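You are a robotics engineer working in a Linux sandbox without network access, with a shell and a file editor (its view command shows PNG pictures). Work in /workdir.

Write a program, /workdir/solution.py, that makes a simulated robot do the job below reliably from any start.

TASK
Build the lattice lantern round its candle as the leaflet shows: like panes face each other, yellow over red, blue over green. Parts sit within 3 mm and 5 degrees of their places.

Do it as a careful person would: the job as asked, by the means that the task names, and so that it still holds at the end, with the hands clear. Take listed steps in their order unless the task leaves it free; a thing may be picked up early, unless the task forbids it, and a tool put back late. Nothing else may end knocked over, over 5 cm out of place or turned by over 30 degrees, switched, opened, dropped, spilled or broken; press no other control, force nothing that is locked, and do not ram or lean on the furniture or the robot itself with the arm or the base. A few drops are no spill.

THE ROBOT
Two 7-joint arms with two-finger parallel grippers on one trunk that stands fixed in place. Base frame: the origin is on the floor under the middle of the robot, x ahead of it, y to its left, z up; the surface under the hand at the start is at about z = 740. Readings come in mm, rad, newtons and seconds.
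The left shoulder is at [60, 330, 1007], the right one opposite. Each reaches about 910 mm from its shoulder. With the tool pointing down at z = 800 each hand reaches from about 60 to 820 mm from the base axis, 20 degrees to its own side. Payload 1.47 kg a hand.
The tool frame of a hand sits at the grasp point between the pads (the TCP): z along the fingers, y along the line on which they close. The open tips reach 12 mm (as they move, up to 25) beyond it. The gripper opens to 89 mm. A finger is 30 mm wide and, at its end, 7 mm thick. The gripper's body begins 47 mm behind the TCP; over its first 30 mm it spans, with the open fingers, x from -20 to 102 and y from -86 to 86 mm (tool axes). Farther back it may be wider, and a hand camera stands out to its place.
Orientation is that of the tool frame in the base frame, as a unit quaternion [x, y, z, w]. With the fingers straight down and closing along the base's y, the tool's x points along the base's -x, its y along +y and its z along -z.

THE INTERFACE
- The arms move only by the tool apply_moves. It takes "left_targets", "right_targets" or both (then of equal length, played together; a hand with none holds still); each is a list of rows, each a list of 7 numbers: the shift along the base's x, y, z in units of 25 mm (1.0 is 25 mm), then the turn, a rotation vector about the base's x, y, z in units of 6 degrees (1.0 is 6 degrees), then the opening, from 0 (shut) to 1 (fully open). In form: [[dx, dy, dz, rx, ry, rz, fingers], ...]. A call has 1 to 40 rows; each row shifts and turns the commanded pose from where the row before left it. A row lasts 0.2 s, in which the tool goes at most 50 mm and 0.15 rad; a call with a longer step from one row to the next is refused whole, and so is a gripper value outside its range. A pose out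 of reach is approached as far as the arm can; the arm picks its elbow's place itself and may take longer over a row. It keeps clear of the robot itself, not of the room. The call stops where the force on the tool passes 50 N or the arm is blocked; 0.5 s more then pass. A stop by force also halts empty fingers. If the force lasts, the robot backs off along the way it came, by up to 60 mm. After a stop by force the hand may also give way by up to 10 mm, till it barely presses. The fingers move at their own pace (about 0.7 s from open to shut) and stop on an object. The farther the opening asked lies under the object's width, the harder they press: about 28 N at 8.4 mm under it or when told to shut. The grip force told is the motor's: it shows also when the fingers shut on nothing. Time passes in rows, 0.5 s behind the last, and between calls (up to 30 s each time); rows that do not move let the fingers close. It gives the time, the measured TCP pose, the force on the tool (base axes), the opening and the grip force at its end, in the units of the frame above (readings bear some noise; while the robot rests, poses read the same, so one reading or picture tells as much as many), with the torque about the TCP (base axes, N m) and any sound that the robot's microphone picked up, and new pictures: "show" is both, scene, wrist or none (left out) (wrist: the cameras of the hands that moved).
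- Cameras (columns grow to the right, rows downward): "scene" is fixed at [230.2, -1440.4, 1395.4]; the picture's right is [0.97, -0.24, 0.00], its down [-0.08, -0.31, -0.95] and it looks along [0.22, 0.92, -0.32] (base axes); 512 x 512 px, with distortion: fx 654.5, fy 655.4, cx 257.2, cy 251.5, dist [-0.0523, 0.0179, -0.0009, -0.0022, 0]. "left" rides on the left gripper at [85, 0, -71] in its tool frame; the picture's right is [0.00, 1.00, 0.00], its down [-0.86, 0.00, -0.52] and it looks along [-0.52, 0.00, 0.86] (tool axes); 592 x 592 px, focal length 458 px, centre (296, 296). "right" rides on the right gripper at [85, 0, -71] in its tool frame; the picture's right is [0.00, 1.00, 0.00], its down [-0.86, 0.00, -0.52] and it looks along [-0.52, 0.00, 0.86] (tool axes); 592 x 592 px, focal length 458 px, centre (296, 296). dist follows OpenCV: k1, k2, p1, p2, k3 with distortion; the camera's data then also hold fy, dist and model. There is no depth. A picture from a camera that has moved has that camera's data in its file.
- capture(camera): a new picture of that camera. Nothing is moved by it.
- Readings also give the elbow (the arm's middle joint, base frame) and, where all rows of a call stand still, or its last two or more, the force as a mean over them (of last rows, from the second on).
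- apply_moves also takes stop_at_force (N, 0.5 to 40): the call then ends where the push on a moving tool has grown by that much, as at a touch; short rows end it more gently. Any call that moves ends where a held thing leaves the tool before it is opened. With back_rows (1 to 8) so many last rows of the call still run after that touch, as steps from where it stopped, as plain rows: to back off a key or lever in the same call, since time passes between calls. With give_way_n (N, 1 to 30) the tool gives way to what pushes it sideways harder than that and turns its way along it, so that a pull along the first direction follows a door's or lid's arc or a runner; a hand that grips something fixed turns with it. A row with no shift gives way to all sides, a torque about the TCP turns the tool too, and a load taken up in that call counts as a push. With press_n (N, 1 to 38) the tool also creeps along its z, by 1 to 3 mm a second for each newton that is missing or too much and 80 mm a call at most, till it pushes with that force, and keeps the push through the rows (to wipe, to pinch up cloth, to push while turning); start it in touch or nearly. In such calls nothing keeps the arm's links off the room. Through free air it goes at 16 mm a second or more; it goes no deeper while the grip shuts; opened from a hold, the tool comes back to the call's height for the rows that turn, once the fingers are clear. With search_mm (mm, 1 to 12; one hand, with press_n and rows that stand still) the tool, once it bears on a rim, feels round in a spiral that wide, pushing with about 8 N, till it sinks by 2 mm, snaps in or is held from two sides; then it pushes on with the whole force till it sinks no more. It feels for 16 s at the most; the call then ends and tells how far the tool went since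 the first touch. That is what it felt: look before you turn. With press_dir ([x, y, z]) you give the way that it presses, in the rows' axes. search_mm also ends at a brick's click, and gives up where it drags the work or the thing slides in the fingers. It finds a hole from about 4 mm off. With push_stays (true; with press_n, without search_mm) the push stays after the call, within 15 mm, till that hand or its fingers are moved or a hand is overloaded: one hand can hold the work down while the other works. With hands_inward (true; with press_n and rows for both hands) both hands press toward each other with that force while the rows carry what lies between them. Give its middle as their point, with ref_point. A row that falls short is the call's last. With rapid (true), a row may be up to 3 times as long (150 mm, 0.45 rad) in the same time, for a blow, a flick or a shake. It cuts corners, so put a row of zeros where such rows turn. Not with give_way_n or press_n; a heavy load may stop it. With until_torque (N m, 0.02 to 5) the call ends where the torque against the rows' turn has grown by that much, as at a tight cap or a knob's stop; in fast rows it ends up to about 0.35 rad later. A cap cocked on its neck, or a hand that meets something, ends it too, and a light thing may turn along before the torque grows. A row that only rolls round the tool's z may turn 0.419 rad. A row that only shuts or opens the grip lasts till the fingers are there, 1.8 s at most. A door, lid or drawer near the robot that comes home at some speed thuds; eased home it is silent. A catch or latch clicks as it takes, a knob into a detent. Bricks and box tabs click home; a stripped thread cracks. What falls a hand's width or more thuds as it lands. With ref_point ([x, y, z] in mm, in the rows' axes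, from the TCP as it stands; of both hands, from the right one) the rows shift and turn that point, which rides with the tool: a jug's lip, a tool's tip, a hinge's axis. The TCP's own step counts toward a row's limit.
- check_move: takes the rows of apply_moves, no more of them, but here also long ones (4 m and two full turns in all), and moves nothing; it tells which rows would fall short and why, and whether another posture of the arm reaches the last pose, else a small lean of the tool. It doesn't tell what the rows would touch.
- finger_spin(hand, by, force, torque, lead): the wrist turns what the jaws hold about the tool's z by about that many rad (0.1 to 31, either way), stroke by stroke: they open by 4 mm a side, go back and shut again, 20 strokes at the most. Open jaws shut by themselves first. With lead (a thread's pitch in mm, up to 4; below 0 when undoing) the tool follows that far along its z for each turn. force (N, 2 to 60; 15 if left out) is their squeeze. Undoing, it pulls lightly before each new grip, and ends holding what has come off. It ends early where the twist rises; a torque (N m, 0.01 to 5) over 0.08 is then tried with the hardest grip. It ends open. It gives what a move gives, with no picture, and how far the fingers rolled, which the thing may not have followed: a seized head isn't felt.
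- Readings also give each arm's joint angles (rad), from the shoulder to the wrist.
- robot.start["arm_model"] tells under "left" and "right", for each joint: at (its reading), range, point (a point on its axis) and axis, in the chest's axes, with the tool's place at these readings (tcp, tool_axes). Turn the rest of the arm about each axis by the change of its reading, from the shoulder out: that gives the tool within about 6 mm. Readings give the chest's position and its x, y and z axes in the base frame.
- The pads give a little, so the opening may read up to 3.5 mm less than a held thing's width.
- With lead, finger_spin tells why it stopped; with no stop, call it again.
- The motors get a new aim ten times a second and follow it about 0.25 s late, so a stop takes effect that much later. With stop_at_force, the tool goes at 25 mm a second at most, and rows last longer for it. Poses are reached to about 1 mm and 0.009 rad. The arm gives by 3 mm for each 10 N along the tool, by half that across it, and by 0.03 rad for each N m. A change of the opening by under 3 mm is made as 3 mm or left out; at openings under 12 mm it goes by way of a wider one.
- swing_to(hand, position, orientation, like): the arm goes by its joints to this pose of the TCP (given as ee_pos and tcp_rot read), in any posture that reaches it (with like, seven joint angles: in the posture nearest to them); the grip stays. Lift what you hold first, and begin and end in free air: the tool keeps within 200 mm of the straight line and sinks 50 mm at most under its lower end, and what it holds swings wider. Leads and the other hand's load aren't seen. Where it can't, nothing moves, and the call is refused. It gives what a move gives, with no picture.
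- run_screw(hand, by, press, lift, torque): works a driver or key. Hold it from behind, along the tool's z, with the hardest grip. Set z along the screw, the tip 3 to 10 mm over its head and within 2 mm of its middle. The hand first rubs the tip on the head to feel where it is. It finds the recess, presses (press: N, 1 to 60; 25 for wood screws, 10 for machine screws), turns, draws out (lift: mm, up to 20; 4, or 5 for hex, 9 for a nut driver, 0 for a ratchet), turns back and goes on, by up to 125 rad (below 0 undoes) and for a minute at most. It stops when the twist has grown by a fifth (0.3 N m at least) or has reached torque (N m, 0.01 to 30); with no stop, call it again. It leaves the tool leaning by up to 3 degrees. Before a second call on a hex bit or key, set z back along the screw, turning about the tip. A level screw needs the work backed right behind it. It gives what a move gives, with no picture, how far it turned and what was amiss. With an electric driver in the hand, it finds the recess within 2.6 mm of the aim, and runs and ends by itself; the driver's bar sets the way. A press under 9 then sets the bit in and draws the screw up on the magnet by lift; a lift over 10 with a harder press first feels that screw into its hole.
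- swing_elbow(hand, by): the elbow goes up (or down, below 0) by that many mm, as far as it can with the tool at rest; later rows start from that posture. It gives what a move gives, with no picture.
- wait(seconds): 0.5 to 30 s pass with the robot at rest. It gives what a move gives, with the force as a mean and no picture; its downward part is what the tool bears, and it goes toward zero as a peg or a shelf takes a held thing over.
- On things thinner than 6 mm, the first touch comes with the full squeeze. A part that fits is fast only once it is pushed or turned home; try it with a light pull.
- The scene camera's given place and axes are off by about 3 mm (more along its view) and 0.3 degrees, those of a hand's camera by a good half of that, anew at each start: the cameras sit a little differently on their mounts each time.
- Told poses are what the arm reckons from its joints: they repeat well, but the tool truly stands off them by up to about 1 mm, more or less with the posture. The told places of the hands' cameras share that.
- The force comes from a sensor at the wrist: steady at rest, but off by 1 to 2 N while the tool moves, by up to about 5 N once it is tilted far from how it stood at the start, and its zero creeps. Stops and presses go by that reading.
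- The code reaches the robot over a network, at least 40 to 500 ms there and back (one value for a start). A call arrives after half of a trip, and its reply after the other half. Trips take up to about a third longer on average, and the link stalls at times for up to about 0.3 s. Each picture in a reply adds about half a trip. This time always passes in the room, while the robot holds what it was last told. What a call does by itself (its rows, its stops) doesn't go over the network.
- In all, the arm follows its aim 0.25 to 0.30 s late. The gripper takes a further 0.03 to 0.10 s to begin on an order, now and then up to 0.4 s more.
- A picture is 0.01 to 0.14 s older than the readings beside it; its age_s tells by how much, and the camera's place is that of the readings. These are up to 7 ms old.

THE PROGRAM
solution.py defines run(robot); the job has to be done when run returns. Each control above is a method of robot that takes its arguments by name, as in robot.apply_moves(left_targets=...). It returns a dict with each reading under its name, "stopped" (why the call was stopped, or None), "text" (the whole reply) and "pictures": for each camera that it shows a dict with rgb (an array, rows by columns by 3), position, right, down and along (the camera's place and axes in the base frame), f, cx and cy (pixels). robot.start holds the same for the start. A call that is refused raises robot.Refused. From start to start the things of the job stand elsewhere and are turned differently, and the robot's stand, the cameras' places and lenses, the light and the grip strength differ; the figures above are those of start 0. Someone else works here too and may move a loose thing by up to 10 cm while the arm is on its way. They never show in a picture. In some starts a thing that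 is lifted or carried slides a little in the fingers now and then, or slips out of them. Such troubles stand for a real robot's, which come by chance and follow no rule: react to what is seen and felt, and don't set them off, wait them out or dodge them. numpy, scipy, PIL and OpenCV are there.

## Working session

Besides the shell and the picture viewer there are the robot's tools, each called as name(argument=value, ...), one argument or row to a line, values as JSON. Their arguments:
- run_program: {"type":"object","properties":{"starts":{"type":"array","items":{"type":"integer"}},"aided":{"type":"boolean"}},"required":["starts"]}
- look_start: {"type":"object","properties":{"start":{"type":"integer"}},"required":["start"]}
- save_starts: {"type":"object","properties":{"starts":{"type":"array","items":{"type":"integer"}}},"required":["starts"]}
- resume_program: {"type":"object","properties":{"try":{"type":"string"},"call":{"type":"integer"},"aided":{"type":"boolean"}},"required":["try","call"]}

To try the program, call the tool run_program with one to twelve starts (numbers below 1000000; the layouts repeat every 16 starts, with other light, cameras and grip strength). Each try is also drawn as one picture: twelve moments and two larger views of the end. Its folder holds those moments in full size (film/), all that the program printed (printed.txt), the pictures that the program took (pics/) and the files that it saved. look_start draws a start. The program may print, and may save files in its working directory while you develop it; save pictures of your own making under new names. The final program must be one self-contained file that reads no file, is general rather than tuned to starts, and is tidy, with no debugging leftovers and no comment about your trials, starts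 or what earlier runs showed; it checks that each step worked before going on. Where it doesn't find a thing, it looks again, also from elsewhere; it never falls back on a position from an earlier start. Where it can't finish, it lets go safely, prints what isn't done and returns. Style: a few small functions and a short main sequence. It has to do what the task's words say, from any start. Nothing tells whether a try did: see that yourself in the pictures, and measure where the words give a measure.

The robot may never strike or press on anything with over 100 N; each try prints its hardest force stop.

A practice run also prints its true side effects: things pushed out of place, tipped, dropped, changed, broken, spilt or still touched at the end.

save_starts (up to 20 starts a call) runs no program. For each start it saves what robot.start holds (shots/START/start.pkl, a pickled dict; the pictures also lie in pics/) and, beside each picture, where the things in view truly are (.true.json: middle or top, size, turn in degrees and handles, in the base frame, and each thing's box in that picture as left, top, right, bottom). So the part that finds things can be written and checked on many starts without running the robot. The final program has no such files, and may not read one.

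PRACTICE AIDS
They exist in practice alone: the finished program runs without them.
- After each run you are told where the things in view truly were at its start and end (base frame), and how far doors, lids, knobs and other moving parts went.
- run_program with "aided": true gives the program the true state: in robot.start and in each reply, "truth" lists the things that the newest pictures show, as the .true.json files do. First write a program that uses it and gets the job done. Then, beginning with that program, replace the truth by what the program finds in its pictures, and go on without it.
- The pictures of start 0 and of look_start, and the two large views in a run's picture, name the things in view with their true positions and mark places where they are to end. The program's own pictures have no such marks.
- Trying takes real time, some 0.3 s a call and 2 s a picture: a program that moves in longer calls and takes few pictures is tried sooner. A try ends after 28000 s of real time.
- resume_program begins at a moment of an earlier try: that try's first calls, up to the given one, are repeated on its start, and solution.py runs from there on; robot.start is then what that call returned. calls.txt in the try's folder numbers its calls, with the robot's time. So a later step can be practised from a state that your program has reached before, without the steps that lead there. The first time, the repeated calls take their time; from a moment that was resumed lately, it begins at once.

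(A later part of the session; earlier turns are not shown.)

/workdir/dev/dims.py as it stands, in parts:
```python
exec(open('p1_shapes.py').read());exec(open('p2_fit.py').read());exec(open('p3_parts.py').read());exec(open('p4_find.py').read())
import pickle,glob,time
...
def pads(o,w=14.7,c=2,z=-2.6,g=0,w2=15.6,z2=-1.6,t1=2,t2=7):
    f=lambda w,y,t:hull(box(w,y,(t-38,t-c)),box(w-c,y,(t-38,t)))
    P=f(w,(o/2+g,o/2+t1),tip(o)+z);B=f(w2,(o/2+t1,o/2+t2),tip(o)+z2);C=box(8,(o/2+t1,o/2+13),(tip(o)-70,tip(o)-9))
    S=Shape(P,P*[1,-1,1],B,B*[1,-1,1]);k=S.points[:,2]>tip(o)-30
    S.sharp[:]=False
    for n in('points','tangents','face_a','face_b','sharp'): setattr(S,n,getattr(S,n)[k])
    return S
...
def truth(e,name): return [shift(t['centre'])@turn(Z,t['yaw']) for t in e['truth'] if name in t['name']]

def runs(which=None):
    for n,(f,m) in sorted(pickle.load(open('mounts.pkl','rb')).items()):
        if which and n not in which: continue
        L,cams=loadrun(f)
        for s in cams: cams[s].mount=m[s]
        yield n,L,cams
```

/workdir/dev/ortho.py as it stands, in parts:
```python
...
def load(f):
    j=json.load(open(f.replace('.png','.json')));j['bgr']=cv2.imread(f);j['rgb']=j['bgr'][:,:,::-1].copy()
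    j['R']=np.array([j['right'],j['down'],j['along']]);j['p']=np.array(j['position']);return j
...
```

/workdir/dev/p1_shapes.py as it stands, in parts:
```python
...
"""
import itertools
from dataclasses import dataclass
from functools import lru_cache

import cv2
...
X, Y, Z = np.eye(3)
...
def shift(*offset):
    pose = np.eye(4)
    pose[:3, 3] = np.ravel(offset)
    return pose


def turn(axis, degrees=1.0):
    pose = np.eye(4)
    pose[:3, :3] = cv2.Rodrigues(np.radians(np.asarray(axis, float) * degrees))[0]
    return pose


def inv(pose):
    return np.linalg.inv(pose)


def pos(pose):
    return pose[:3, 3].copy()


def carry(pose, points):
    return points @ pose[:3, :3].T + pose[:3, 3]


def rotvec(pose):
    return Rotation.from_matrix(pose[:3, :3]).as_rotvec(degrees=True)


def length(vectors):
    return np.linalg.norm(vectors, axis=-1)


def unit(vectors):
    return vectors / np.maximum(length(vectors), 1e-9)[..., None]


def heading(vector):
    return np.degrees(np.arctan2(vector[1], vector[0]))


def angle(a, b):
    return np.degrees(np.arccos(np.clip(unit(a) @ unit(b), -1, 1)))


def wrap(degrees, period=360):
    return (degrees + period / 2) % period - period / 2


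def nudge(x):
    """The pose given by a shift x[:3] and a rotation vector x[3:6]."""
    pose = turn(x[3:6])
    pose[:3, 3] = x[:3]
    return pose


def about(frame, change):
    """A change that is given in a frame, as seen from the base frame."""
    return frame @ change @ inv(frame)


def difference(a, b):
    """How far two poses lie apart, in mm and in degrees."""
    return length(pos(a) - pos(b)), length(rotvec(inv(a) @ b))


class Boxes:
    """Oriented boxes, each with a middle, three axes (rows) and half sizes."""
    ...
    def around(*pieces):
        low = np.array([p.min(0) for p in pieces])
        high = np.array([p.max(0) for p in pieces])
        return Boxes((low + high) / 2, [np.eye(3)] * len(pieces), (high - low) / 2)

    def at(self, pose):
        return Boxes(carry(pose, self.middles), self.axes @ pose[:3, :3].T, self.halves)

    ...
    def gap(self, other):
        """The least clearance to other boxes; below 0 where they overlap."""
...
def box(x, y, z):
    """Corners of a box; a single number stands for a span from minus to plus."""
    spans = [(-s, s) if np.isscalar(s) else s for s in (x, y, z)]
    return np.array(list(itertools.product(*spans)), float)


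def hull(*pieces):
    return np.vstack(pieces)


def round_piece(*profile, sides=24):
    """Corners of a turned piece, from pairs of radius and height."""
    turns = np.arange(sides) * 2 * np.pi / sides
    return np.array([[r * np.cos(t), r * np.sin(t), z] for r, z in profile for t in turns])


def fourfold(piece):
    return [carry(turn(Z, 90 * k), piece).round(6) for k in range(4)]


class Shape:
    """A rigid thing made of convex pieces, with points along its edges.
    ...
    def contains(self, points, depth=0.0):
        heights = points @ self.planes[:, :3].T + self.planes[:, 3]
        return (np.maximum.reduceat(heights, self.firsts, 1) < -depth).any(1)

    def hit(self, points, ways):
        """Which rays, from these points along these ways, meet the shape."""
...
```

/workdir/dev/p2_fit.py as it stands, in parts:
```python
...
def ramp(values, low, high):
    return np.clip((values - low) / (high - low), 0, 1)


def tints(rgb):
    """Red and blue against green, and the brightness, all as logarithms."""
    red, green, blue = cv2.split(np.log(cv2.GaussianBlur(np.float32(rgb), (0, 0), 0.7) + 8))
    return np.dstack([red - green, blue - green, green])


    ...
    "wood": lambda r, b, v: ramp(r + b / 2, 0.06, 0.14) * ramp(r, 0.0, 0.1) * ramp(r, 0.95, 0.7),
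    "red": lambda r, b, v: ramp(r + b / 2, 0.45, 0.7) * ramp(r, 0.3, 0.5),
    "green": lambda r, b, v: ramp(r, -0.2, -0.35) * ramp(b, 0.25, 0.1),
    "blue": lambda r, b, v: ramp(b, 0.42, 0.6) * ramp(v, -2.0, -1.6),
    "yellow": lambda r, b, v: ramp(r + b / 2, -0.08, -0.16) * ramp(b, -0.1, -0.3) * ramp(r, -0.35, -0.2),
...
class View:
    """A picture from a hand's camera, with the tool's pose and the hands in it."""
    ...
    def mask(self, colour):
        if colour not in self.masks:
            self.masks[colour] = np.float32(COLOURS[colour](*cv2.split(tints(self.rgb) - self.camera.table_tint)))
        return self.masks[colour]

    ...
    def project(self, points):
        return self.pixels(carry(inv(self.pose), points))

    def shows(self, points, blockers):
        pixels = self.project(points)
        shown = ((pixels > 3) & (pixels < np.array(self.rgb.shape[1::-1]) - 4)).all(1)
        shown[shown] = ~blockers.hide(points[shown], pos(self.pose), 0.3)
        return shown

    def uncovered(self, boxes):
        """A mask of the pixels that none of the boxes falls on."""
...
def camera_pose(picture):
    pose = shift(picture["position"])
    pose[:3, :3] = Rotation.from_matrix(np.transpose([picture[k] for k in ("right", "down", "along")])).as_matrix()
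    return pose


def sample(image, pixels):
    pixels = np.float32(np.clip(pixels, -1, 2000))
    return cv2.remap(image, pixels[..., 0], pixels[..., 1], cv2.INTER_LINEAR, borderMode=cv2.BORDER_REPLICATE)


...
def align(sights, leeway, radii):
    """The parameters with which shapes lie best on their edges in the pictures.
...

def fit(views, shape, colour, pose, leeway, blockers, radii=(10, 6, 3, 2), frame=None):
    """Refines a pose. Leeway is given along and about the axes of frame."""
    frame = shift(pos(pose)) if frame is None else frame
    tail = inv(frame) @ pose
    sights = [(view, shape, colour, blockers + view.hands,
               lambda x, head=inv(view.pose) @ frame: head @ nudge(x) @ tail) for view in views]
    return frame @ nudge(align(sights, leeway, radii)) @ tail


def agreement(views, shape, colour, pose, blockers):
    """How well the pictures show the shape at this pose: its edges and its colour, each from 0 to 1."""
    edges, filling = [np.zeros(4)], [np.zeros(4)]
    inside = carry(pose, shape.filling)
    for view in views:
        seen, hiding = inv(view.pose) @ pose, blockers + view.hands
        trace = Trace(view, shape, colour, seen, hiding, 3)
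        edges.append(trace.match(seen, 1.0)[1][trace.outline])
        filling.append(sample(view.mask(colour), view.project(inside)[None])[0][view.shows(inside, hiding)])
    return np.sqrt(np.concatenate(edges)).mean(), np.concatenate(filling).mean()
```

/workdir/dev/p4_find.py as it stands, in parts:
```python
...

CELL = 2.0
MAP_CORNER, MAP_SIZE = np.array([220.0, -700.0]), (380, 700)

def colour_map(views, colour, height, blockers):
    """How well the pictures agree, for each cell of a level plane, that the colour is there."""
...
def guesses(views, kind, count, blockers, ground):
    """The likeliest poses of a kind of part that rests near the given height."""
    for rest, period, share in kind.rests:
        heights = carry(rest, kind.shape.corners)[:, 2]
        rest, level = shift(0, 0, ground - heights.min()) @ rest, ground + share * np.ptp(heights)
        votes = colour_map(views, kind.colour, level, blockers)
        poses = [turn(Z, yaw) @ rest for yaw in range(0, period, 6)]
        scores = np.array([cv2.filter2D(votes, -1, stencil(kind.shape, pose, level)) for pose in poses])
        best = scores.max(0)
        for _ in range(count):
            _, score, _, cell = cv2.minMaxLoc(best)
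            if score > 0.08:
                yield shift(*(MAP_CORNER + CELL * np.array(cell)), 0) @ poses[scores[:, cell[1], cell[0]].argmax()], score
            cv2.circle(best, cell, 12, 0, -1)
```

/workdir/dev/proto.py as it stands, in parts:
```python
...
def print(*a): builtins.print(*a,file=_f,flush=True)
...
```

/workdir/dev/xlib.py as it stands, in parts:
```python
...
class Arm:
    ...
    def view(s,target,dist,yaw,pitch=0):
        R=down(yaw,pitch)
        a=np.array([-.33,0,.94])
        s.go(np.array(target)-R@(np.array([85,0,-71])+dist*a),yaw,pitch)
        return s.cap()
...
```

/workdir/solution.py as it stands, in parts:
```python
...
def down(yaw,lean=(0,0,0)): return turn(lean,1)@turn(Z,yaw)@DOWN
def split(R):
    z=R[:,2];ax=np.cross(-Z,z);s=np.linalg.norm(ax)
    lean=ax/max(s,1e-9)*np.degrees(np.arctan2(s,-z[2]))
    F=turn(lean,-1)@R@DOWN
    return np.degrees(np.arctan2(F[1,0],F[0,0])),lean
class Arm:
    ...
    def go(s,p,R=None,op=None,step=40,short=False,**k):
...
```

View /workdir/pics/a.jpg

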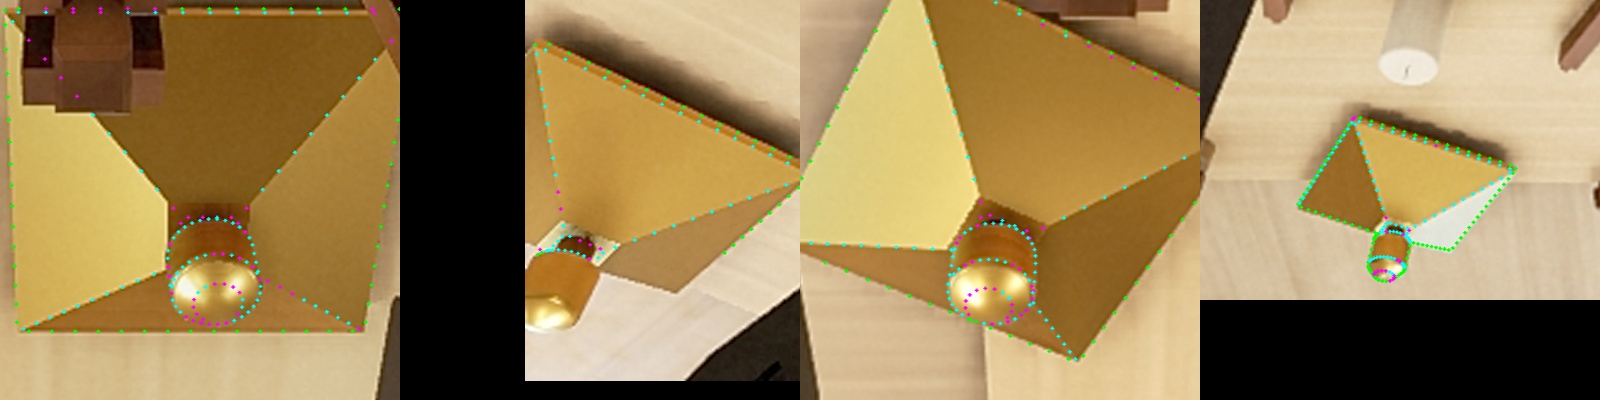

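```bash
cd /workdir/dev
cat > p3_parts.py <<'EOF'
# ----------------------------------------------------------------- the parts

TABLE = 740.0
PITCH = 40.0
UPRIGHT, ON_SIDE = np.eye(4), turn(X, 90)


def spins(count, flips=False):
    return [turn(Z, 360 * k / count) @ turn(X, 180 * f) for f in range(1 + flips) for k in range(count)]


def sockets(half, height):
    return fourfold(np.array([[1, 1, 0], [-1, 1, 0], [-1, -1, 0], [1, -1, 0]]) * half + [PITCH, PITCH, height])


def base_shape():
    ring = round_piece((19.5, 0), (19.5, 9))
    return Shape(box(62, 62, (-24.5, 0)), box(64, 64, (-28, -24.51)), ring, marks=sockets(5.3, 0.05),
                 bulk=[box(63, 63, (-28, 0)), ring])


def post_shape():
    core = hull(box(5, 5, 65.5), box(3.7, 3.7, 68.5))
    corner = hull(box((2.5, 10), (2.5, 10), (-52, 53)), box((4.2, 10), (4.2, 10), (-55.5, 56.5)))
    return Shape(core, *fourfold(corner), bulk=[core, box(10, 10, (-55.5, 56.5))])


def frame_shape():
    bars = fourfold(box((-53, 28), (28, 53), (-6, 7)))
    return Shape(*bars, marks=sockets(5.6, 7.05), bulk=bars)


def roof_shape():
    plug, knob = box(26, 26, (-9.5, 0)), round_piece((10.3, 32), (10.3, 47), (5.5, 52), sides=16)
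    return Shape(plug, hull(box(50, 50, (0, 2.7)), box(9, 9, (0, 26.5))), knob,
                 bulk=[plug, box(50, 50, (0, 8)), box(41, 41, (8, 16)), box(27, 27, (16, 26)), knob])


@dataclass(eq=False)
class Kind:
    """A kind of part.

    Likenesses are the turns that leave it as it is. Rests are the ways it may lie:
    how it is tipped, after how much of a turn it looks the same again, and at which
    share of its height it shows best.
    """
    name: str
    colour: str
    shape: Shape
    likenesses: list
    rests: list


PANE_SHAPE = Shape(hull(box(34.5, 2, 22), box(32.5, 2, 24)))
RAIL_SHAPE = Shape(box(28.5, 6, 7), hull(box(34.5, 2, 5), box(32.5, 2, 7)))

BASE = Kind("base", "wood", base_shape(), spins(4), [(UPRIGHT, 90, 0.9)])
CANDLE = Kind("candle", "white", Shape(round_piece((15, -21), (15, 22))), spins(24),
              [(UPRIGHT, 1, 0.97), (ON_SIDE, 180, 0.6)])
POST = Kind("post", "wood", post_shape(), spins(4, True), [(UPRIGHT, 90, 0.8), (ON_SIDE, 180, 0.8)])
RAIL = Kind("rail", "wood", RAIL_SHAPE, spins(2, True), [(UPRIGHT, 180, 0.6)])
FRAME = Kind("top frame", "wood", frame_shape(), spins(4, True), [(UPRIGHT, 90, 0.9)])
ROOF = Kind("roof", "yellow", roof_shape(), spins(4), [(UPRIGHT, 90, 0.2)])
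RED, GREEN, BLUE, YELLOW = PANES = [
    Kind(f"{colour} pane", colour, PANE_SHAPE, spins(2, True), [(UPRIGHT, 180, 0.95), (ON_SIDE, 180, 0.9)])
    for colour in ("red", "green", "blue", "yellow")]


@dataclass(eq=False)
class Part:
    kind: Kind
    pose: np.ndarray

    @property
    def bulk(self):
        return self.kind.shape.bulk.at(self.pose)


def bulk_of(parts):
    return sum((part.bulk for part in parts), Boxes())


def wall(kind, sides, height):
    return [Part(kind, turn(Z, 90 * side) @ shift(0, PITCH, height)) for side in sides]


# The steps of the leaflet: each part with its place, from the middle of the base's top.
STEPS = [
    [Part(CANDLE, shift(0, 0, 22.5))],
    [Part(POST, spin @ shift(PITCH, PITCH, 55.5)) for spin in spins(4)],
    wall(RED, (0, 2), 24) + wall(GREEN, (1, 3), 24),
    wall(RAIL, (0, 2, 1, 3), 55),
    wall(BLUE, (1, 3), 86) + wall(YELLOW, (0, 2), 86),
    [Part(FRAME, shift(0, 0, 119.5))],
    [Part(ROOF, shift(0, 0, 126.5))],
]


EOF
python3 - <<'EOF'
s=open('p4_find.py').read()
s=s.replace(".argmax()], score",".argmax()]")
s+='''def levelled(pose):
    """The pose with its most nearly vertical axis made vertical."""
    axis = max((sign * axis for axis in pose[:3, :3].T for sign in (1, -1)), key=lambda axis: axis[2])
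    return about(shift(pos(pose)), turn(unit(np.cross(axis, Z)), angle(axis, Z))) @ pose


def measure(views, kind, starts, blockers):
    """The pose, near one of the starts, that agrees best with the pictures, and how well it does."""
    shape, colour, results = kind.shape, kind.colour, []
    leeway = [4, 4, 4, 5, 5, 0.01 if kind is CANDLE else 5]
    for start in starts:
        rough = fit(views, shape, colour, start, leeway, blockers, (12, 8, 5), start)
        for pose in [rough, rough @ ON_SIDE] if kind is RAIL else [rough]:
            pose = fit(views, shape, colour, pose, leeway, blockers, (5, 3, 2), pose)
            if difference(pose, levelled(pose))[1] < 3:
                pose = fit(views, shape, colour, levelled(pose), [2, 2, 2, 0.01, 0.01, 1], blockers, (2,))
            results.append((pose, agreement(views, shape, colour, pose, blockers)))
    return max(results, key=lambda result: result[1])


def find(views, kind, count, blockers, ground=TABLE + 7):
    """Up to so many parts of a kind, the clearest first."""
    results, parts = [], []
    for guess in guesses(views, kind, count + 2, blockers, ground):
        near = [view for view in views if view.shows(carry(guess, kind.shape.filling), view.hands).mean() > 0.4]
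        results.append(measure(near, kind, [guess], blockers))
    for pose, score in sorted(results, key=lambda result: -result[1]):
        part = Part(kind, pose)
        part.score = score
        if score > SEEN and part.bulk.gap(blockers + bulk_of(parts)) > -2:
            parts.append(part)
    return parts[:count+1]


def find_leaflet(views):
    """The room that the leaflet takes, from the white line of its foot."""
    white = cv2.morphologyEx(np.uint8(colour_map(views, "white", TABLE + 8, Boxes()) > 0.25), cv2.MORPH_OPEN,
                             np.ones((3, 3)))
    white[np.abs(MAP_CORNER[1] + CELL * np.arange(len(white))) > 520] = 0
    count, labels, sizes, _ = cv2.connectedComponentsWithStats(white)
    if count < 2 or sizes[1:, cv2.CC_STAT_HEIGHT].max() * CELL < 200:
        return Boxes()
    sheet = labels == 1 + sizes[1:, cv2.CC_STAT_HEIGHT].argmax()
    rows = np.flatnonzero(sheet.any(1))
    front = np.column_stack([MAP_CORNER + CELL * np.column_stack([sheet[rows].argmax(1), rows]), 0 * rows])
    lines = [shift(a) @ turn(Z, heading(b - a) - 90) for a, b in itertools.combinations(front[::8], 2)]
    line = max(lines, key=lambda line: (np.abs(carry(inv(line), front)[:, 0]) < 5).sum())
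    across, along, _ = carry(inv(line), front).T
    middle = np.median(along[np.abs(across) < 5])
    return Boxes.around(box((-12, 30), 235, (-10, 310))).at(line @ shift(0, middle, TABLE + 8) @ turn(Y, 32))


'''
s=s.replace("CELL = 2.0\n","SEEN = 0.2\nCELL = 2.0\n")
open('p4_find.py','w').write(s)
s=open('p2_fit.py').read()
s=s.replace("return np.sqrt(np.concatenate(edges)).mean(), np.concatenate(filling).mean()","return np.sqrt(np.concatenate(edges)).mean() * ramp(np.concatenate(filling).mean(), 0.0, 0.45)")
s=s.replace('at this pose: its edges and its colour, each from 0 to 1.','at this pose, by its outline and its colour, from 0 to 1.')
open('p2_fit.py','w').write(s)
EOF
cat > t.py <<'EOF'
from dims import *
for n,L,cams in runs():
    V=[e['view'] for e in L if e['tag'] in('survey',)];t=time.time();lf=find_leaflet(V);print('==',n,lf.middles.round(),round(heading(lf.axes[0,1])-90),end='\n ');known=[]
    for kind,cnt in((BASE,1),(FRAME,1),(ROOF,1),(POST,4),(CANDLE,1),(RED,2),(GREEN,2),(BLUE,2),(YELLOW,2),(RAIL,4)):
        P=find(V,kind,cnt,lf+bulk_of(known));known+=P[:cnt];T=truth(L[0],kind.name)
        def err(p):
            if not T: return ''
            q=min(T,key=lambda q:length(pos(q)-pos(p.pose)));return '/%.0f/%.0f'%(length(pos(q)+[0,0,10*(kind is BASE)]-pos(p.pose)),abs(wrap(heading(q[:3,0])-heading(p.pose[:3,0]),90)))
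        print(kind.name[:3],*['%.0f%s'%(100*p.score,err(p)) for p in P[:cnt]],*['(%.0f)'%(100*p.score) for p in P[cnt:]],'MISSING'*(len(P)<cnt),end='|')
    print(round(time.time()-t))
EOF
OPENBLAS_NUM_THREADS=1 python3 t.py; grep -h 'grip inhand' ../runs/010_start1/out.txt | cut -c1-90 | sed -n '1p;5p;9p'
```

```text
== 1 [[855. 178. 870.]] 9
 bas 21/232/41 |top 76 (39) |roo 33 |pos 67/1/0 40/234/41 36/154/39 23/149/38 |can 64 (55) |red 38/812/12 37/788/0 (24) |gre 69/2/1 30/2/0 |blu 58/2/0 48/1/1 |yel 62/1/0 41/2/0 |rai 84/1/0 84/1/0 69/109/35 37/159/42 |9
== 2 [[939.  33. 870.]] 5
 bas MISSING|top 78 (41) |roo 57 |pos 75/1/0 74/1/1 73/1/1 72/1/1 (49) |can 65 (47) |red 66/2/0 60/2/0 (47) |gre 59/2/0 39/3/0 |blu 60/1/0 59/2/0 |yel 66/2/0 60/1/0 |rai 85/1/0 81/116/0 76/1/0 76/1/1 |8
== 3 [[912. 189. 870.]] 16
 bas 28/402/33 |top 38 |roo 48 |pos 67/2/1 61/2/1 55/2/0 47/256/31 (38) |can 56 (54) |red 46/2/0 35/911/12 |gre 43/2/0 34/24/0 |blu 58/3/1 54/5/1 |yel 61/1/0 56/3/1 |rai 67/3/1 66/88/40 66/2/0 61/2/0 (42) |8
== 4 [[909. 184. 870.]] -13
 bas 21/48/41 |top 83 |roo 56 |pos 70/1/0 59/1/1 49/3/22 21/973/19 |can 65 (50) |red 35/744/10 35/4/0 |gre 70/2/0 27/1/0 |blu 63/2/0 33/2/0 |yel 66/1/1 30/2/1 |rai 80/1/0 79/5/2 77/2/1 40/231/7 |8
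== 5 [[868.  95. 870.]] 0
 bas 24/47/27 |top 79 |roo 61 |pos 65/1/1 64/2/1 61/1/2 46/2/24 (32) |can 66 (36) |red 45/839/14 42/797/12 |gre 60/1/1 27/2/0 |blu 62/2/0 47/1/0 |yel 61/2/0 56/1/0 |rai 82/2/0 79/2/0 76/106/16 68/1/0 (41) |8
== 6 [[851.  74. 870.]] 11
 bas MISSING|top 85 (42) |roo 62 |pos 69/1/0 50/1/23 48/2/23 46/204/26 (45) |can 64 (48) |red 49/902/2 49/980/9 (47) |gre 64/2/1 34/1106/22 (34) |blu 68/2/0 67/2/0 |yel 63/2/1 57/2/0 |rai 86/84/15 83/1/0 83/1/0 76/1/0 (45) |8
== 8 [[982. 207. 870.]] 4
 bas 22/46/25 |top 83 |roo 60 |pos 80/1/0 74/1/1 74/1/0 52/5/39 (30) |can 53 (36) |red 55/2/0 52/3/1 (29) |gre 51/4/0 48/27/1 |blu 64/1/0 61/2/0 |yel 65/2/0 55/4/0 |rai 81/2/0 79/1/0 79/1/1 78/101/22 (47) |8
== 11 [[932.  63. 870.]] -1
 bas 29/394/28 (27) |top 40 |roo 58 |pos 76/2/1 72/1/0 70/2/1 66/2/0 (50) |can 66 (36) |red 59/2/0 55/4/1 (42) |gre 41/1/0 32/1/0 |blu 62/1/0 57/3/1 |yel 62/1/0 48/1/0 |rai 80/63/7 79/1/0 73/1/0 49/504/2 (44) |8
== 13 [[834.  96. 870.]] 18
 bas MISSING|top 79 (43) |roo 57 |pos 70/1/1 67/1/0 60/2/0 46/4/21 (44) |can 64 (57) |red 49/809/9 46/898/6 |gre 59/2/0 29/4/0 |blu 64/2/0 51/3/1 |yel 61/3/0 39/3/0 |rai 79/1/0 72/2/0 71/74/21 71/1/0 |9
   grip inhand [-0.7  0.3 53.6] yaw -0.0 tilt 0 op 20.0 21.4
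   grip inhand [-0.3 -0.1 33. ] yaw -0.3 tilt 0 op 3.9 19.3
   grip inhand [ 0.6  0.6 20.3] yaw 0.1 tilt 1 op 12.0 21.2
```

```bash
cd /workdir/dev; sed -i 's/spins(4), \[(UPRIGHT, 90, 0.9)\])/spins(4), [(UPRIGHT, 90, 0.7)])/' p3_parts.py
cat > t2.py <<'EOF'
from dims import *
F=pickle.load(open('found.pkl','rb'));S={}
for n,L,cams in runs():
    V=[e['view'] for e in L if e['tag'] in('survey',)];parts=[]
    for k in (POST,RAIL,*PANES): parts+=[Part(k,T) for T in truth(L[0],k.name)]
    parts+=[Part(k,F[n,k.name]) for k in(BASE,FRAME,ROOF,CANDLE) if F[n,k.name][0,3]<720]
    for v in V:
        t=np.float32(tints(v.rgb)-v.camera.table_tint)
        for p in parts:
            g=carry(p.pose,p.kind.shape.filling*.85);ok=v.shows(g,v.hands+bulk_of([q for q in parts if q is not p]))
            S.setdefault(p.kind.name,[]).append(sample(t,v.project(g)[None])[0][ok])
        g=np.random.uniform([440,-400,745],[700,450,745],(300,3));B=bulk_of(parts);B.halves=B.halves+6
        S.setdefault('table',[]).append(sample(t,v.project(g)[None])[0][v.shows(g,v.hands+B)])
ims=[]
for k,s in S.items():
    s=np.vstack(s);H=np.histogram2d(s[:,1],s[:,0],150,[[-1.5,1.5],[-1,2]])[0][::-1];im=cv2.applyColorMap(np.uint8(255*(H/H.max())**.45),cv2.COLORMAP_INFERNO);im=cv2.resize(im,(300,300))
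    for t in range(0,300,50): im[t,::3]=im[::3,t]=120
    im[150]=im[:,100]=160;cv2.putText(im,k,(3,15),0,.5,(0,255,255));ims.append(im)
ims.append(0*im);cv2.imwrite('../pics/a.png',np.vstack([np.hstack(ims[i:i+4]) for i in(0,4,8)]))
EOF
python3 t2.py
```

```text
(no output)
```

View /workdir/pics/a.png

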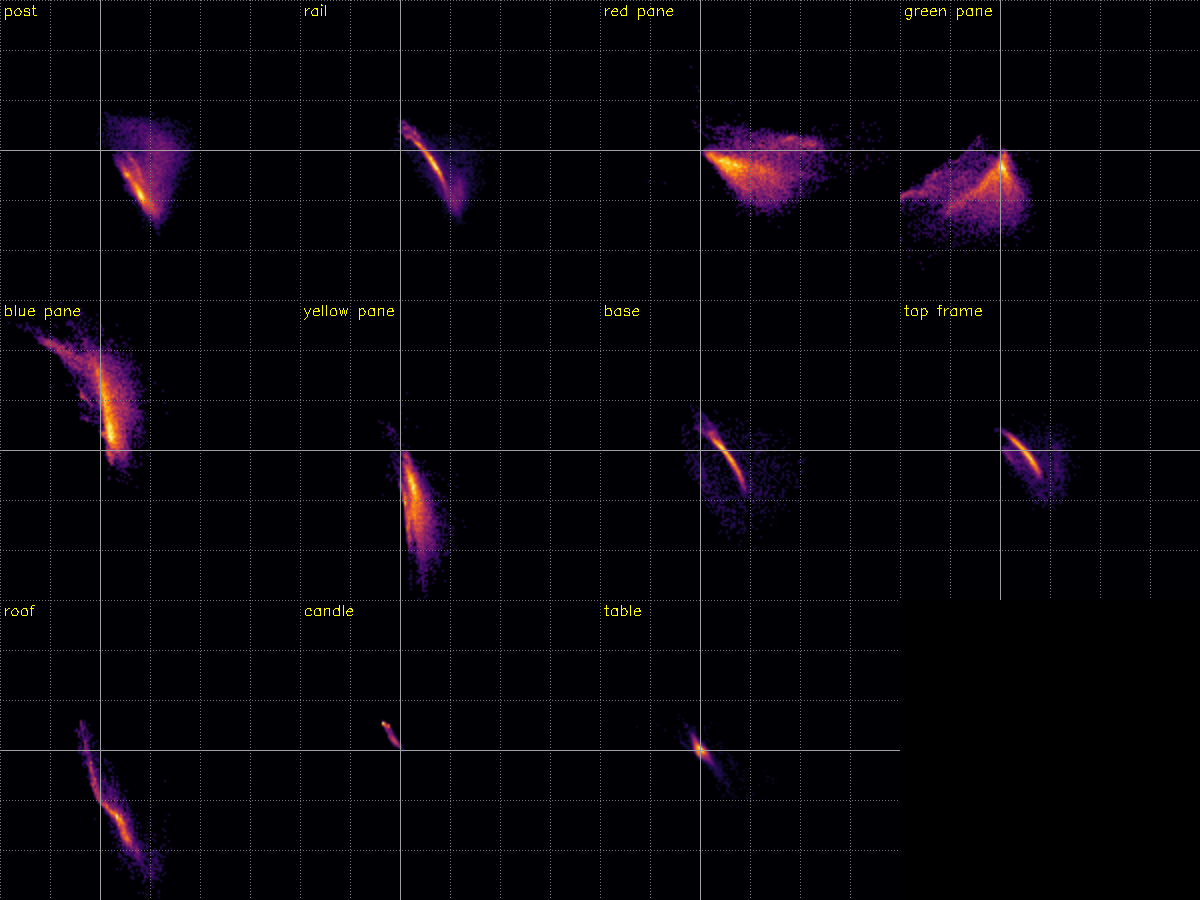

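```bash
cd /workdir/dev; cat > p4_find.py <<'EOF'
# ------------------------------------------------------------ finding things

SEEN = 0.25
CELL = 2.0
MAP_CORNER, MAP_SIZE = np.array([220.0, -700.0]), (380, 700)


def colour_map(views, colour, height, blockers=Boxes()):
    """How well the pictures agree, for each cell of a level plane, that the colour is there."""
    plane = np.array([[CELL, 0, MAP_CORNER[0]], [0, CELL, MAP_CORNER[1]], [0, 0, height], [0, 0, 1]])
    sums = 0
    for view in views:
        lens = np.array([[view.focal, 0, view.centre[0], 0], [0, view.focal, view.centre[1], 0], [0, 0, 1, 0]])
        free = view.uncovered(blockers + view.hands)
        sums = sums + cv2.warpPerspective(np.dstack([view.mask(colour) * free, free]), lens @ inv(view.pose) @ plane,
                                          MAP_SIZE, flags=cv2.INTER_LINEAR | cv2.WARP_INVERSE_MAP)
    return (sums[..., 0] / (sums[..., 1] + 0.7)) ** 2


def widest_patch(votes):
    """The connected patch of a map that stretches farthest from left to right."""
    cells = cv2.morphologyEx(np.uint8(votes > 0.25), cv2.MORPH_OPEN, np.ones((3, 3)))
    count, labels, sizes, _ = cv2.connectedComponentsWithStats(cells)
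    return labels == max(range(1, count), key=lambda label: sizes[label, cv2.CC_STAT_HEIGHT], default=-1)


def find_table(views):
    """A map of how far each cell lies inside the table's edge."""
    top = np.uint8(widest_patch(colour_map(views, "table", TABLE) - 0.15))
    cv2.fillConvexPoly(top, cv2.convexHull(cv2.findNonZero(top)), 1)
    return CELL * (cv2.distanceTransform(top, cv2.DIST_L2, 3) - cv2.distanceTransform(1 - top, cv2.DIST_L2, 3))


def find_leaflet(views, table):
    """The room that the leaning leaflet takes, from the white line of its foot."""
    between_arms = np.abs(MAP_CORNER[1] + CELL * np.arange(len(table)))[:, None] < 520
    sheet = widest_patch(colour_map(views, "white", TABLE + 8) * between_arms)
    rows = np.flatnonzero(sheet.any(1))
    if len(rows) * CELL < 200:
        return Boxes()
    front = np.column_stack([MAP_CORNER + CELL * np.column_stack([sheet[rows].argmax(1), rows]), 0 * rows])
    lines = [shift(a) @ turn(Z, heading(b - a) - 90) for a, b in itertools.combinations(front[::8], 2)]
    line = max(lines, key=lambda line: (np.abs(carry(inv(line), front)[:, 0]) < 5).sum())
    across, along, _ = carry(inv(line), front).T
    middle = np.median(along[np.abs(across) < 5])
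    return Boxes.around(box((-12, 30), 235, (-10, 310))).at(line @ shift(0, middle, TABLE + 8) @ turn(Y, 32))


def stencil(shape, pose, height):
    """The shape's section at a height, less a border round it."""
    reach = int(length(shape.corners).max() / CELL) + 6
    y, x = np.mgrid[-reach:reach + 1, -reach:reach + 1] * CELL
    cells = np.column_stack([x.ravel(), y.ravel(), np.full(x.size, height)])
    inside = np.float32(shape.contains(carry(inv(pose), cells), -0.8)).reshape(x.shape)
    border = cv2.dilate(inside, np.ones((11, 11))) - cv2.dilate(inside, np.ones((3, 3)))
    return inside / inside.sum() - border / border.sum()


def guesses(views, kind, count, blockers, where, ground):
    """The likeliest poses of parts that rest near the height of ground, each with its score."""
    for rest, period, share in kind.rests:
        heights = carry(rest, kind.shape.corners)[:, 2]
        rest, level = shift(0, 0, ground - heights.min()) @ rest, ground + share * np.ptp(heights)
        votes = colour_map(views, kind.colour, level, blockers)
        poses = [turn(Z, yaw) @ rest for yaw in range(0, period, 6)]
        scores = np.array([cv2.filter2D(votes, -1, stencil(kind.shape, pose, level)) for pose in poses])
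        best = scores.max(0) * where
        for _ in range(count):
            _, score, _, (column, row) = cv2.minMaxLoc(best)
            if score > 0.08:
                place = shift(*(MAP_CORNER + [CELL * column, CELL * row]), 0)
                yield place @ poses[scores[:, row, column].argmax()], score
            cv2.circle(best, (column, row), 14, 0, -1)


def levelled(pose):
    """The pose with its most nearly vertical axis made vertical."""
    axis = max((sign * axis for axis in pose[:3, :3].T for sign in (1, -1)), key=lambda axis: axis[2])
    return about(shift(pos(pose)), turn(unit(np.cross(axis, Z)), angle(axis, Z))) @ pose


def measure(views, kind, starts, blockers):
    """The pose, near one of the starts, that agrees best with the pictures, and how well it does."""
    shape, colour, results = kind.shape, kind.colour, []
    leeway = [4, 4, 4, 5, 5, 0.01 if kind is CANDLE else 5]
    for start in starts:
        rough = fit(views, shape, colour, start, leeway, blockers, (10, 7, 5), start)
        for pose in [start] + [rough @ other for other in [UPRIGHT, *kind.lookalikes]]:
            pose = fit(views, shape, colour, pose, leeway, blockers, (5, 3, 2), pose)
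            if difference(pose, levelled(pose))[1] < 3:
                pose = fit(views, shape, colour, levelled(pose), [2, 2, 2, 0.01, 0.01, 1], blockers, (2,))
            results.append((pose, agreement(views, shape, colour, pose, blockers)))
    return max(results, key=lambda result: result[1])


def find(views, kind, count, blockers, where, ground=TABLE + 7):
    """Up to so many parts of a kind, the clearest first."""
    results, parts = [], []
    for guess, likelihood in guesses(views, kind, count + 2, blockers, where, ground):
        near = [view for view in views if view.shows(carry(guess, kind.shape.filling), view.hands).mean() > 0.4]
        pose, score = measure(near, kind, [guess], blockers)
        if score > SEEN:
            results.append((score * likelihood, Part(kind, pose)))
            results[-1][1].score = (score, likelihood)
    for _, part in sorted(results, key=lambda result: -result[0]):
        if part.bulk.gap(blockers + bulk_of(parts)) > -3:
            parts.append(part)
    return parts[:count+1]


EOF
python3 - <<'EOF'
s=open('p3_parts.py').read()
s=s.replace("    rests: list\n","    rests: list\n    lookalikes: tuple = ()\n").replace("share of its height it shows best.","share of its height it shows best. Lookalikes are turns that are easily missed.")
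s=s.replace("(ON_SIDE, 180, 0.8)])","(ON_SIDE, 180, 0.8)],\n            (turn(Z, 30), turn(Z, -30)))").replace("[(UPRIGHT, 180, 0.6)])","[(UPRIGHT, 180, 0.6)], (ON_SIDE,))")
open('p3_parts.py','w').write(s)
s=open('p2_fit.py').read()
import re
s=re.sub(r'    "birch".*\n','    "table": lambda r, b, v: ramp(abs(r), 0.16, 0.1) * ramp(abs(b), 0.25, 0.17) * ramp(v, -0.6, -0.4),\n',s)
s=s.replace('ramp(r + b / 2, 0.45, 0.7) * ramp(r, 0.3, 0.5)','ramp(r + b / 2, 0.3, 0.7) * ramp(r, 0.2, 0.4)').replace('ramp(r, -0.2, -0.35) * ramp(b, 0.25, 0.1)','ramp(r + b / 2, -0.1, -0.35) * ramp(r, -0.03, -0.15) * ramp(b, 0.25, 0.1)').replace('ramp(b, 0.42, 0.6) * ramp(v, -2.0, -1.6)','ramp(b + r, 0.25, 0.5) * ramp(b, 0.2, 0.5) * ramp(v, -2.2, -1.8)')
open('p2_fit.py','w').write(s)
EOF
cat > t.py <<'EOF'
from dims import *
for n,L,cams in runs():
    V=[e['view'] for e in L if e['tag'] in('survey',)];t=time.time();tb=find_table(V);lf=find_leaflet(V,tb);print('==',n,'front',220+2*(tb[350]>0).argmax(),'y',-700+2*np.flatnonzero(tb[:,150]>0)[[0,-1]],end='\n ');known=[]
    for kind,cnt in((BASE,1),(FRAME,1),(ROOF,1),(POST,4),(CANDLE,1),(BLUE,2),(YELLOW,2),(GREEN,2),(RED,2),(RAIL,4)):
        P=find(V,kind,cnt,lf+bulk_of(known),tb>-25);known+=P[:cnt];T=truth(L[0],kind.name)
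        def err(p):
            if not T: return ''
            q=min(T,key=lambda q:length(pos(q)-pos(p.pose)));e=(length(pos(q)+[0,0,10*(kind is BASE)]-pos(p.pose)),abs(wrap(heading(q[:3,0])-heading(p.pose[:3,0]),90)));return '[E%.0f/%.0f]'%e if max(e)>2.5 else ''
        f=lambda p:'%.0f,%.0f'%(100*p.score[0],100*p.score[1])
        print(kind.name[:3],*[f(p)+err(p) for p in P[:cnt] if err(p) or p is P[:cnt][-1]],*['(%s)'%f(p) for p in P[cnt:]],'MISSING'*(len(P)<cnt),end='|')
    print(round(time.time()-t))
EOF
OPENBLAS_NUM_THREADS=1 python3 t.py
```

```text
== 1 front 316 y [-610  472]
 bas 62,55 (36,32) |top 76,72 |roo 56,33 |pos 67,34 (39,21) |can 64,67 (55,25) |blu 60,49 |yel 41,31 |gre 52,35 |red 45,28[E3/0] |rai 69,58[E109/35] MISSING|11
== 2 front 414 y [-658  566]
 bas 64,49 (36,34) |top 78,72 |roo 57,31 |pos 72,38 (41,29) |can 65,57 (47,19) |blu 65,47 |yel 60,26 |gre 65,29[E3/0] |red 63,35 (48,31) |rai 81,75[E116/0] 76,59 |11
== 3 front 416 y [-658  568]
 bas 51,46[E3/0] (31,35) |top 75,71 |roo 48,21 |pos 54,42[E1/3] (33,25) |can 54,52 (49,24) |blu 59,45[E3/0] 56,45 |yel 57,36 |gre 41,43 (25,26) |red 55,31[E3/0] (43,28) |rai 67,74[E88/40] 68,62[E3/1] 61,60 |10
== 4 front 316 y [-616  462]
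 bas 61,46 |top 83,55 |roo 56,37 |pos 47,32[E15/1] 39,20[E1047/21] (39,19) |can 65,56 (50,34) |blu 50,43 |yel 30,28 |gre 55,35 |red 36,30 |rai 74,34[E118/21] MISSING|10
== 5 front 316 y [-690  568]
 bas 59,47 (35,32) |top 79,65 |roo 61,48 |pos 61,44 (36,29) |can 66,59 (36,35) |blu 64,49 |yel 56,32 |gre 60,28 |red 45,27[E798/8] (46,25) |rai 76,61[E106/16] 69,46 |11
== 6 front 318 y [-686  520]
 bas 61,49 (35,31) |top 85,54 |roo 62,38 |pos 62,37 (34,28) |can 64,57 (47,30) |blu 69,54 |yel 63,27 |gre 57,40 |red 48,36 (51,27) |rai 86,60[E84/15] 76,57 |11
== 8 front 468 y [-700  614]
 bas 64,49 (36,33) |top 83,76 |roo 60,33 |pos 74,35 (30,26) |can 53,57 (36,37) |blu 67,55 |yel 55,43[E5/1] |gre 68,47[E3/1] 62,42[E4/0] |red 61,48[E3/1] 61,39 (38,28) |rai 78,72[E101/22] 79,71 |10
== 11 front 416 y [-564  620]
 bas 65,48 (38,34) |top 75,68 |roo 58,33 |pos 70,44 (45,27) |can 66,65 (71,22) |blu 62,52 |yel 52,46 |gre 62,35 |red 60,41 (43,28) |rai 80,74[E63/7] 70,51 |12
== 13 front 314 y [-692  568]
 bas 59,46 (41,32) |top 79,71 |roo 57,34 |pos 61,47 (27,24) |can 57,64 (67,23) |blu 63,49[E3/0] |yel 61,35[E3/0] 39,26[E3/0] |gre 59,27[E3/0] |red 45,29[E819/7] (45,28) |rai 71,72[E74/21] 71,50 |13
```

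```bash
cd /workdir/dev; python3 - <<'EOF'
import re
s=open('p2_fit.py').read()
s=s.replace('ramp(abs(r), 0.16, 0.1) * ramp(abs(b), 0.25, 0.17) * ramp(v, -0.6, -0.4)','ramp(abs(r + b / 2), 0.1, 0.06) * ramp(abs(b - 0.03), 0.28, 0.2) * ramp(v, -0.6, -0.4)')
a=s.index('def fit(');b=s.index('def agreement')
s=s[:a]+'''def sights_of(views, kind, pose, frame, blockers):
    """Sights of a part whose parameters are shifts along, and turns about, the axes of frame."""
    tail = inv(frame) @ pose
    return [(view, kind.shape, kind.colour, blockers + view.hands,
             lambda x, head=inv(view.pose) @ frame: head @ nudge(x) @ tail) for view in views]


def fit(views, kind, pose, frame, leeway, blockers, radii):
    """Refines a part's pose. Leeway is given along and about the axes of frame."""
    return about(frame, nudge(align(sights_of(views, kind, pose, frame, blockers), leeway, radii))) @ pose


'''+s[b:]
s=s.replace('def agreement(views, shape, colour, pose, blockers):','def agreement(views, kind, pose, blockers):').replace('show the shape at','show a part at').replace("    edges, filling = [np.zeros(4)]","    shape, colour = kind.shape, kind.colour\n    edges, filling = [np.zeros(4)]")
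open('p2_fit.py','w').write(s)
s=open('p4_find.py').read()
s=s.replace("shape, colour, results = kind.shape, kind.colour, []\n    leeway = [4, 4, 4, 5, 5, 0.01 if kind is CANDLE else 5]","results, leeway = [], [4, 4, 4, 5, 5, 0.01 if kind is CANDLE else 5]")
s=s.replace("fit(views, shape, colour, start, leeway, blockers, (10, 7, 5), start)","fit(views, kind, start, start, leeway, blockers, (10, 7, 5))")
s=s.replace("fit(views, shape, colour, pose, leeway, blockers, (5, 3, 2), pose)","fit(views, kind, pose, pose, leeway, blockers, (5, 3, 2))")
s=s.replace("fit(views, shape, colour, levelled(pose), [2, 2, 2, 0.01, 0.01, 1], blockers, (2,))","fit(views, kind, levelled(pose), shift(pos(pose)), [2, 2, 2, 0.01, 0.01, 1], blockers, (2,))")
s=s.replace("agreement(views, shape, colour, pose","agreement(views, kind, pose").replace("            results[-1][1].score = (score, likelihood)\n","").replace("parts[:count+1]","parts[:count]")
s=s.replace("def find_leaflet(views, table):","def find_leaflet(views):").replace("np.arange(len(table))","np.arange(MAP_SIZE[1])")
s+='''def wick_contrast(views, pose, blockers):
    """How clearly a thin line stands out from the top of a candle at this pose."""
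    wick, contrasts = np.outer([23.5, 24.5, 25.5, 26.5], Z), [0.0]
    for view in views:
        hidden = CANDLE.shape.hit(wick, unit(pos(inv(pose) @ view.pose) - wick)).any()
        if not hidden and view.shows(carry(pose, wick), blockers + view.hands).all():
            pixels = view.project(carry(pose, wick))
            across = unit(pixels[-1] - pixels[0]) @ [[0, 1], [-1, 0]] * view.focal / length(pos(view.pose) - pos(pose))
            profile = sample(view.smooth, pixels[:, None] + np.outer(np.arange(-3, 3.1, 0.25), across)).mean(0)
            left, right = profile[6:-6] - profile[:-12], profile[6:-6] - profile[12:]
            contrasts.append((np.minimum(abs(left), abs(right)) * (left * right > 0)).sum(1).max())
    return max(contrasts)


'''
open('p4_find.py','w').write(s)
s=open('p1_shapes.py').read()
s=s.replace("from functools import lru_cache\n","")
s=s.replace('''def turn(axis''','''def lifted(pose, height):
    return shift(0, 0, height) @ pose


def turn(axis''')
open('p1_shapes.py','w').write(s)
EOF
cat > p5_arm.py <<'EOF'
# ------------------------------------------------------------------ the arms

WIDE_OPEN = 88.8
DOWN = turn(Y, 180)


class Setback(Exception):
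    """A step did not work out, and may be tried again after a new look."""


def tip(opening):
    """How far the fingers reach beyond the TCP."""
    return np.interp(opening, [0, 20, 40, 55, 70, 80, 89], [24.6, 25.2, 24.1, 22, 18.7, 15.5, 12])


def hand_bulk(narrow, wide, margin=0.0):
    """The room that a hand takes while its fingers go from one opening to another."""
    inner, outer, end = narrow / 2, wide / 2 + margin, max(tip(narrow), tip(wide))
    finger = [box(15 + margin, (inner, outer + 7), (end - 41, end)),
              box(8 + margin, (inner + 7, outer + 13), (end - 41, end - 9)),
              box(15 + margin, (inner + 2, outer + 22), (end - 56, end - 41)),
              box(15 + margin, (10, max(56 + margin, outer + 45)), (-70, end - 56))]
    body = [box(20 + margin, 56, (-72, -45)), box(38, 56, (-200, -72)), box((-58, -30), 18, (-135, -85)),
            box((20, 75), 25, (-110, -72)), box((72, 110), 28, (-110, -60)), box(120, 120, (-330, -200))]
    return Boxes.around(*finger, *[piece * [1, -1, 1] for piece in finger], *body)


def fingertips_shape():
    """The ends of the wide open fingers: a rubber pad on a slightly larger plate."""
    layers = [hull(box(half, y, (-20, end - 2)), box(half - 2, y, (-20, end))) + [0.4, 0, 0]
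              for half, y, end in [(14.7, (44.4, 46.4), 9.4), (15.6, (46.4, 51.4), 10.4)]]
    return Shape(*layers, *[layer * [1, -1, 1] for layer in layers])


class Arm:
    """An arm with its hand and camera. Its pose is that of the point between the pads."""

    def __init__(self, robot, side):
        self.robot, self.side, self.sign = robot, side, 1 if side == "left" else -1
        self.shoulder = np.array(robot.start["chest position"]) + [60, 330 * self.sign, 0]
        self.aim = self.read(robot.start)
        self.told_mount = self.mount = inv(self.aim) @ camera_pose(robot.start["pictures"][side])
        self.pad_offset = np.eye(4)
        self.table_tint = None
        self.fingers = WIDE_OPEN
        self.hold = None

    def read(self, reply):
        self.opening = reply[f"{self.side}_opening"]
        pose = shift(reply[f"{self.side}_ee_pos"])
        pose[:3, :3] = Rotation.from_quat(reply[f"{self.side}_tcp_rot"]).as_matrix()
        return pose

    @property
    def pose(self):
        return self.aim @ self.pad_offset

    @property
    def bulk(self):
        return hand_bulk(self.opening, self.opening).at(self.pose)

    def distance(self, pose):
        return length((pos(pose) - self.shoulder)[:2])

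    def wrist(self, pose):
        return pos(pose) - 247 * pose[:3, 2] - self.shoulder

    def spare_reach(self, pose):
        wrist = self.wrist(pose)
        along = wrist @ pose[:3, 2]
        return 643 - np.hypot(along, np.sqrt(wrist @ wrist - along ** 2) - 76)

    def roll(self, pose):
        """The last joint's angle at a pose that points down: 180 is the middle of its range."""
        ahead = np.cross(pose[:3, 1], Z) - pose[:3, 0]
        return self.sign * (heading(ahead) - heading(self.wrist(pose))) % 360

    def reaches(self, pose):
        return self.spare_reach(pose) > 0 and abs(self.roll(pose) - 180) < 155

    def down_at(self, point, roll):
        return shift(point) @ turn(Z, heading(point - self.shoulder) + self.sign * roll) @ DOWN

    def leant(self, pose, pivot):
        """The pose, leant about a point as far as the arm needs to reach it."""
        axis = unit(np.cross(pivot - self.shoulder, Z))
        poses = [about(shift(pivot), turn(axis, lean)) @ pose for lean in range(0, 46, 3)]
        return next((pose for pose in poses if self.spare_reach(pose) > 4), poses[-1])

    def posture(self, pose):
        """Joint angles, with the elbow up, that about give a pose that points down."""
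        wrist = self.wrist(pose)
        out, up = length(wrist[:2]) - 76, wrist[2]
        upper, lower, span = 297.7, 351.2, min(np.hypot(out, up), 645)
        shoulder = np.arctan2(out, up) - np.arccos((upper ** 2 + span ** 2 - lower ** 2) / (2 * upper * span)) - 0.177
        elbow = np.pi - np.arccos((upper ** 2 + lower ** 2 - span ** 2) / (2 * upper * lower)) + 0.4
        return [np.radians(-self.sign * heading(wrist)), shoulder, 0, elbow, 0, np.pi - shoulder - elbow,
                np.radians(self.roll(pose) - 180)]

    def swing(self, pose, posture=None):
        """Goes to a pose by the joints, through free air."""
        goal = pose @ inv(self.pad_offset)
        try:
            reply = self.robot.swing_to(hand=self.side, position=pos(goal).tolist(),
                                        orientation=Rotation.from_matrix(goal[:3, :3]).as_quat().tolist(),
                                        like=[float(joint) for joint in posture or self.posture(pose)])
        except self.robot.Refused as refusal:
            raise Setback(f"the {self.side} arm cannot get there ({refusal})") from None
        if not self.arrived(reply, goal):
            raise Setback(f"the {self.side} arm stopped short ({reply['stopped']})")

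    def move(self, pose, step=20.0, touch=None):
        """Goes straight to a pose. With touch it ends at that force, and tells whether it did."""
        goal = pose @ inv(self.pad_offset)
        way, spin = pos(goal) - pos(self.aim), rotvec(goal @ inv(self.aim))
        count = min(40, 1 + int(max(length(way) / step, length(spin) / 5)))
        row = [*(way / count / 25).tolist(), *(spin / count / 6).tolist(), min(1.0, float(self.fingers) / WIDE_OPEN)]
        guard = {"stop_at_force": touch} if touch else {}
        try:
            reply = self.robot.apply_moves(**{f"{self.side}_targets": [row] * count}, **guard)
        except self.robot.Refused as refusal:
            raise Setback(f"the {self.side} arm cannot get there ({refusal})") from None
        if not self.arrived(reply, goal) and not (touch and reply["stopped"]):
            raise Setback(f"the {self.side} arm stopped short ({reply['stopped'] or 'out of reach'})")
        return bool(reply["stopped"])

    def arrived(self, reply, goal):
        reached = self.read(reply)
        there = not reply["stopped"] and "out of reach" not in reply["text"]
        self.aim = goal if there else reached
        return not reply["stopped"] and difference(reached, goal)[0] < 8

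    def feel(self, pose, force=8):
        return self.move(pose, step=4, touch=force)

    def set_fingers(self, opening):
        if opening != self.fingers:
            self.fingers = opening
            self.move(self.pose)

    def holding(self):
        return self.hold is not None and abs(self.opening - self.hold.grip.width + 0.5) < 2.8

    def release(self):
        opening, self.hold = self.hold.grip.opening, None
        self.set_fingers(opening)


# ------------------------------------------------------------- ways to grip

@dataclass
class Grip:
    """A way to hold a part: the tool's pose in the part's frame, and what it costs to use it.

    A sideways grip takes a part that lies, to pass it to the other hand. A pane at
    the end of the arm's reach is first rocked toward the robot in its slot.
    """
    tool: np.ndarray
    rock: np.ndarray
    width: float
    opening: float
    depth: float
    sideways: bool
    cost: float


@dataclass
class Hold:
    """A part in a hand: its pose in the tool's frame, and where it was taken from."""
    kind: Kind
    grip: Grip
    pose: np.ndarray
    origin: np.ndarray


def either_way(*sizes):
    return (0, *sizes, *[-size for size in sizes])


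def grips(tips, along, closing, width, depth, backs, slides=(0,), pitches=either_way(8, 16), rocks=(0,),
          turns=2, cost=0):
    """Grips with the fingertips at a point, or somewhat back from it, beside it or leaning."""
    site = shift(tips)
    site[:3, :3] = np.column_stack([np.cross(closing, along), closing, along])
    return [Grip(site @ shift(slide, 0, -back - 0.26 * abs(pitch)) @ spin @ turn(Y, pitch) @ shift(0, 0, -tip(width)),
                 about(shift(0, 0, -22), turn(X, rock)), width, width + 13 + 1.5 * abs(rock), depth - back,
                 along[2] == 0, cost + 80 * back / depth + abs(slide) + abs(pitch) + 4 * abs(rock))
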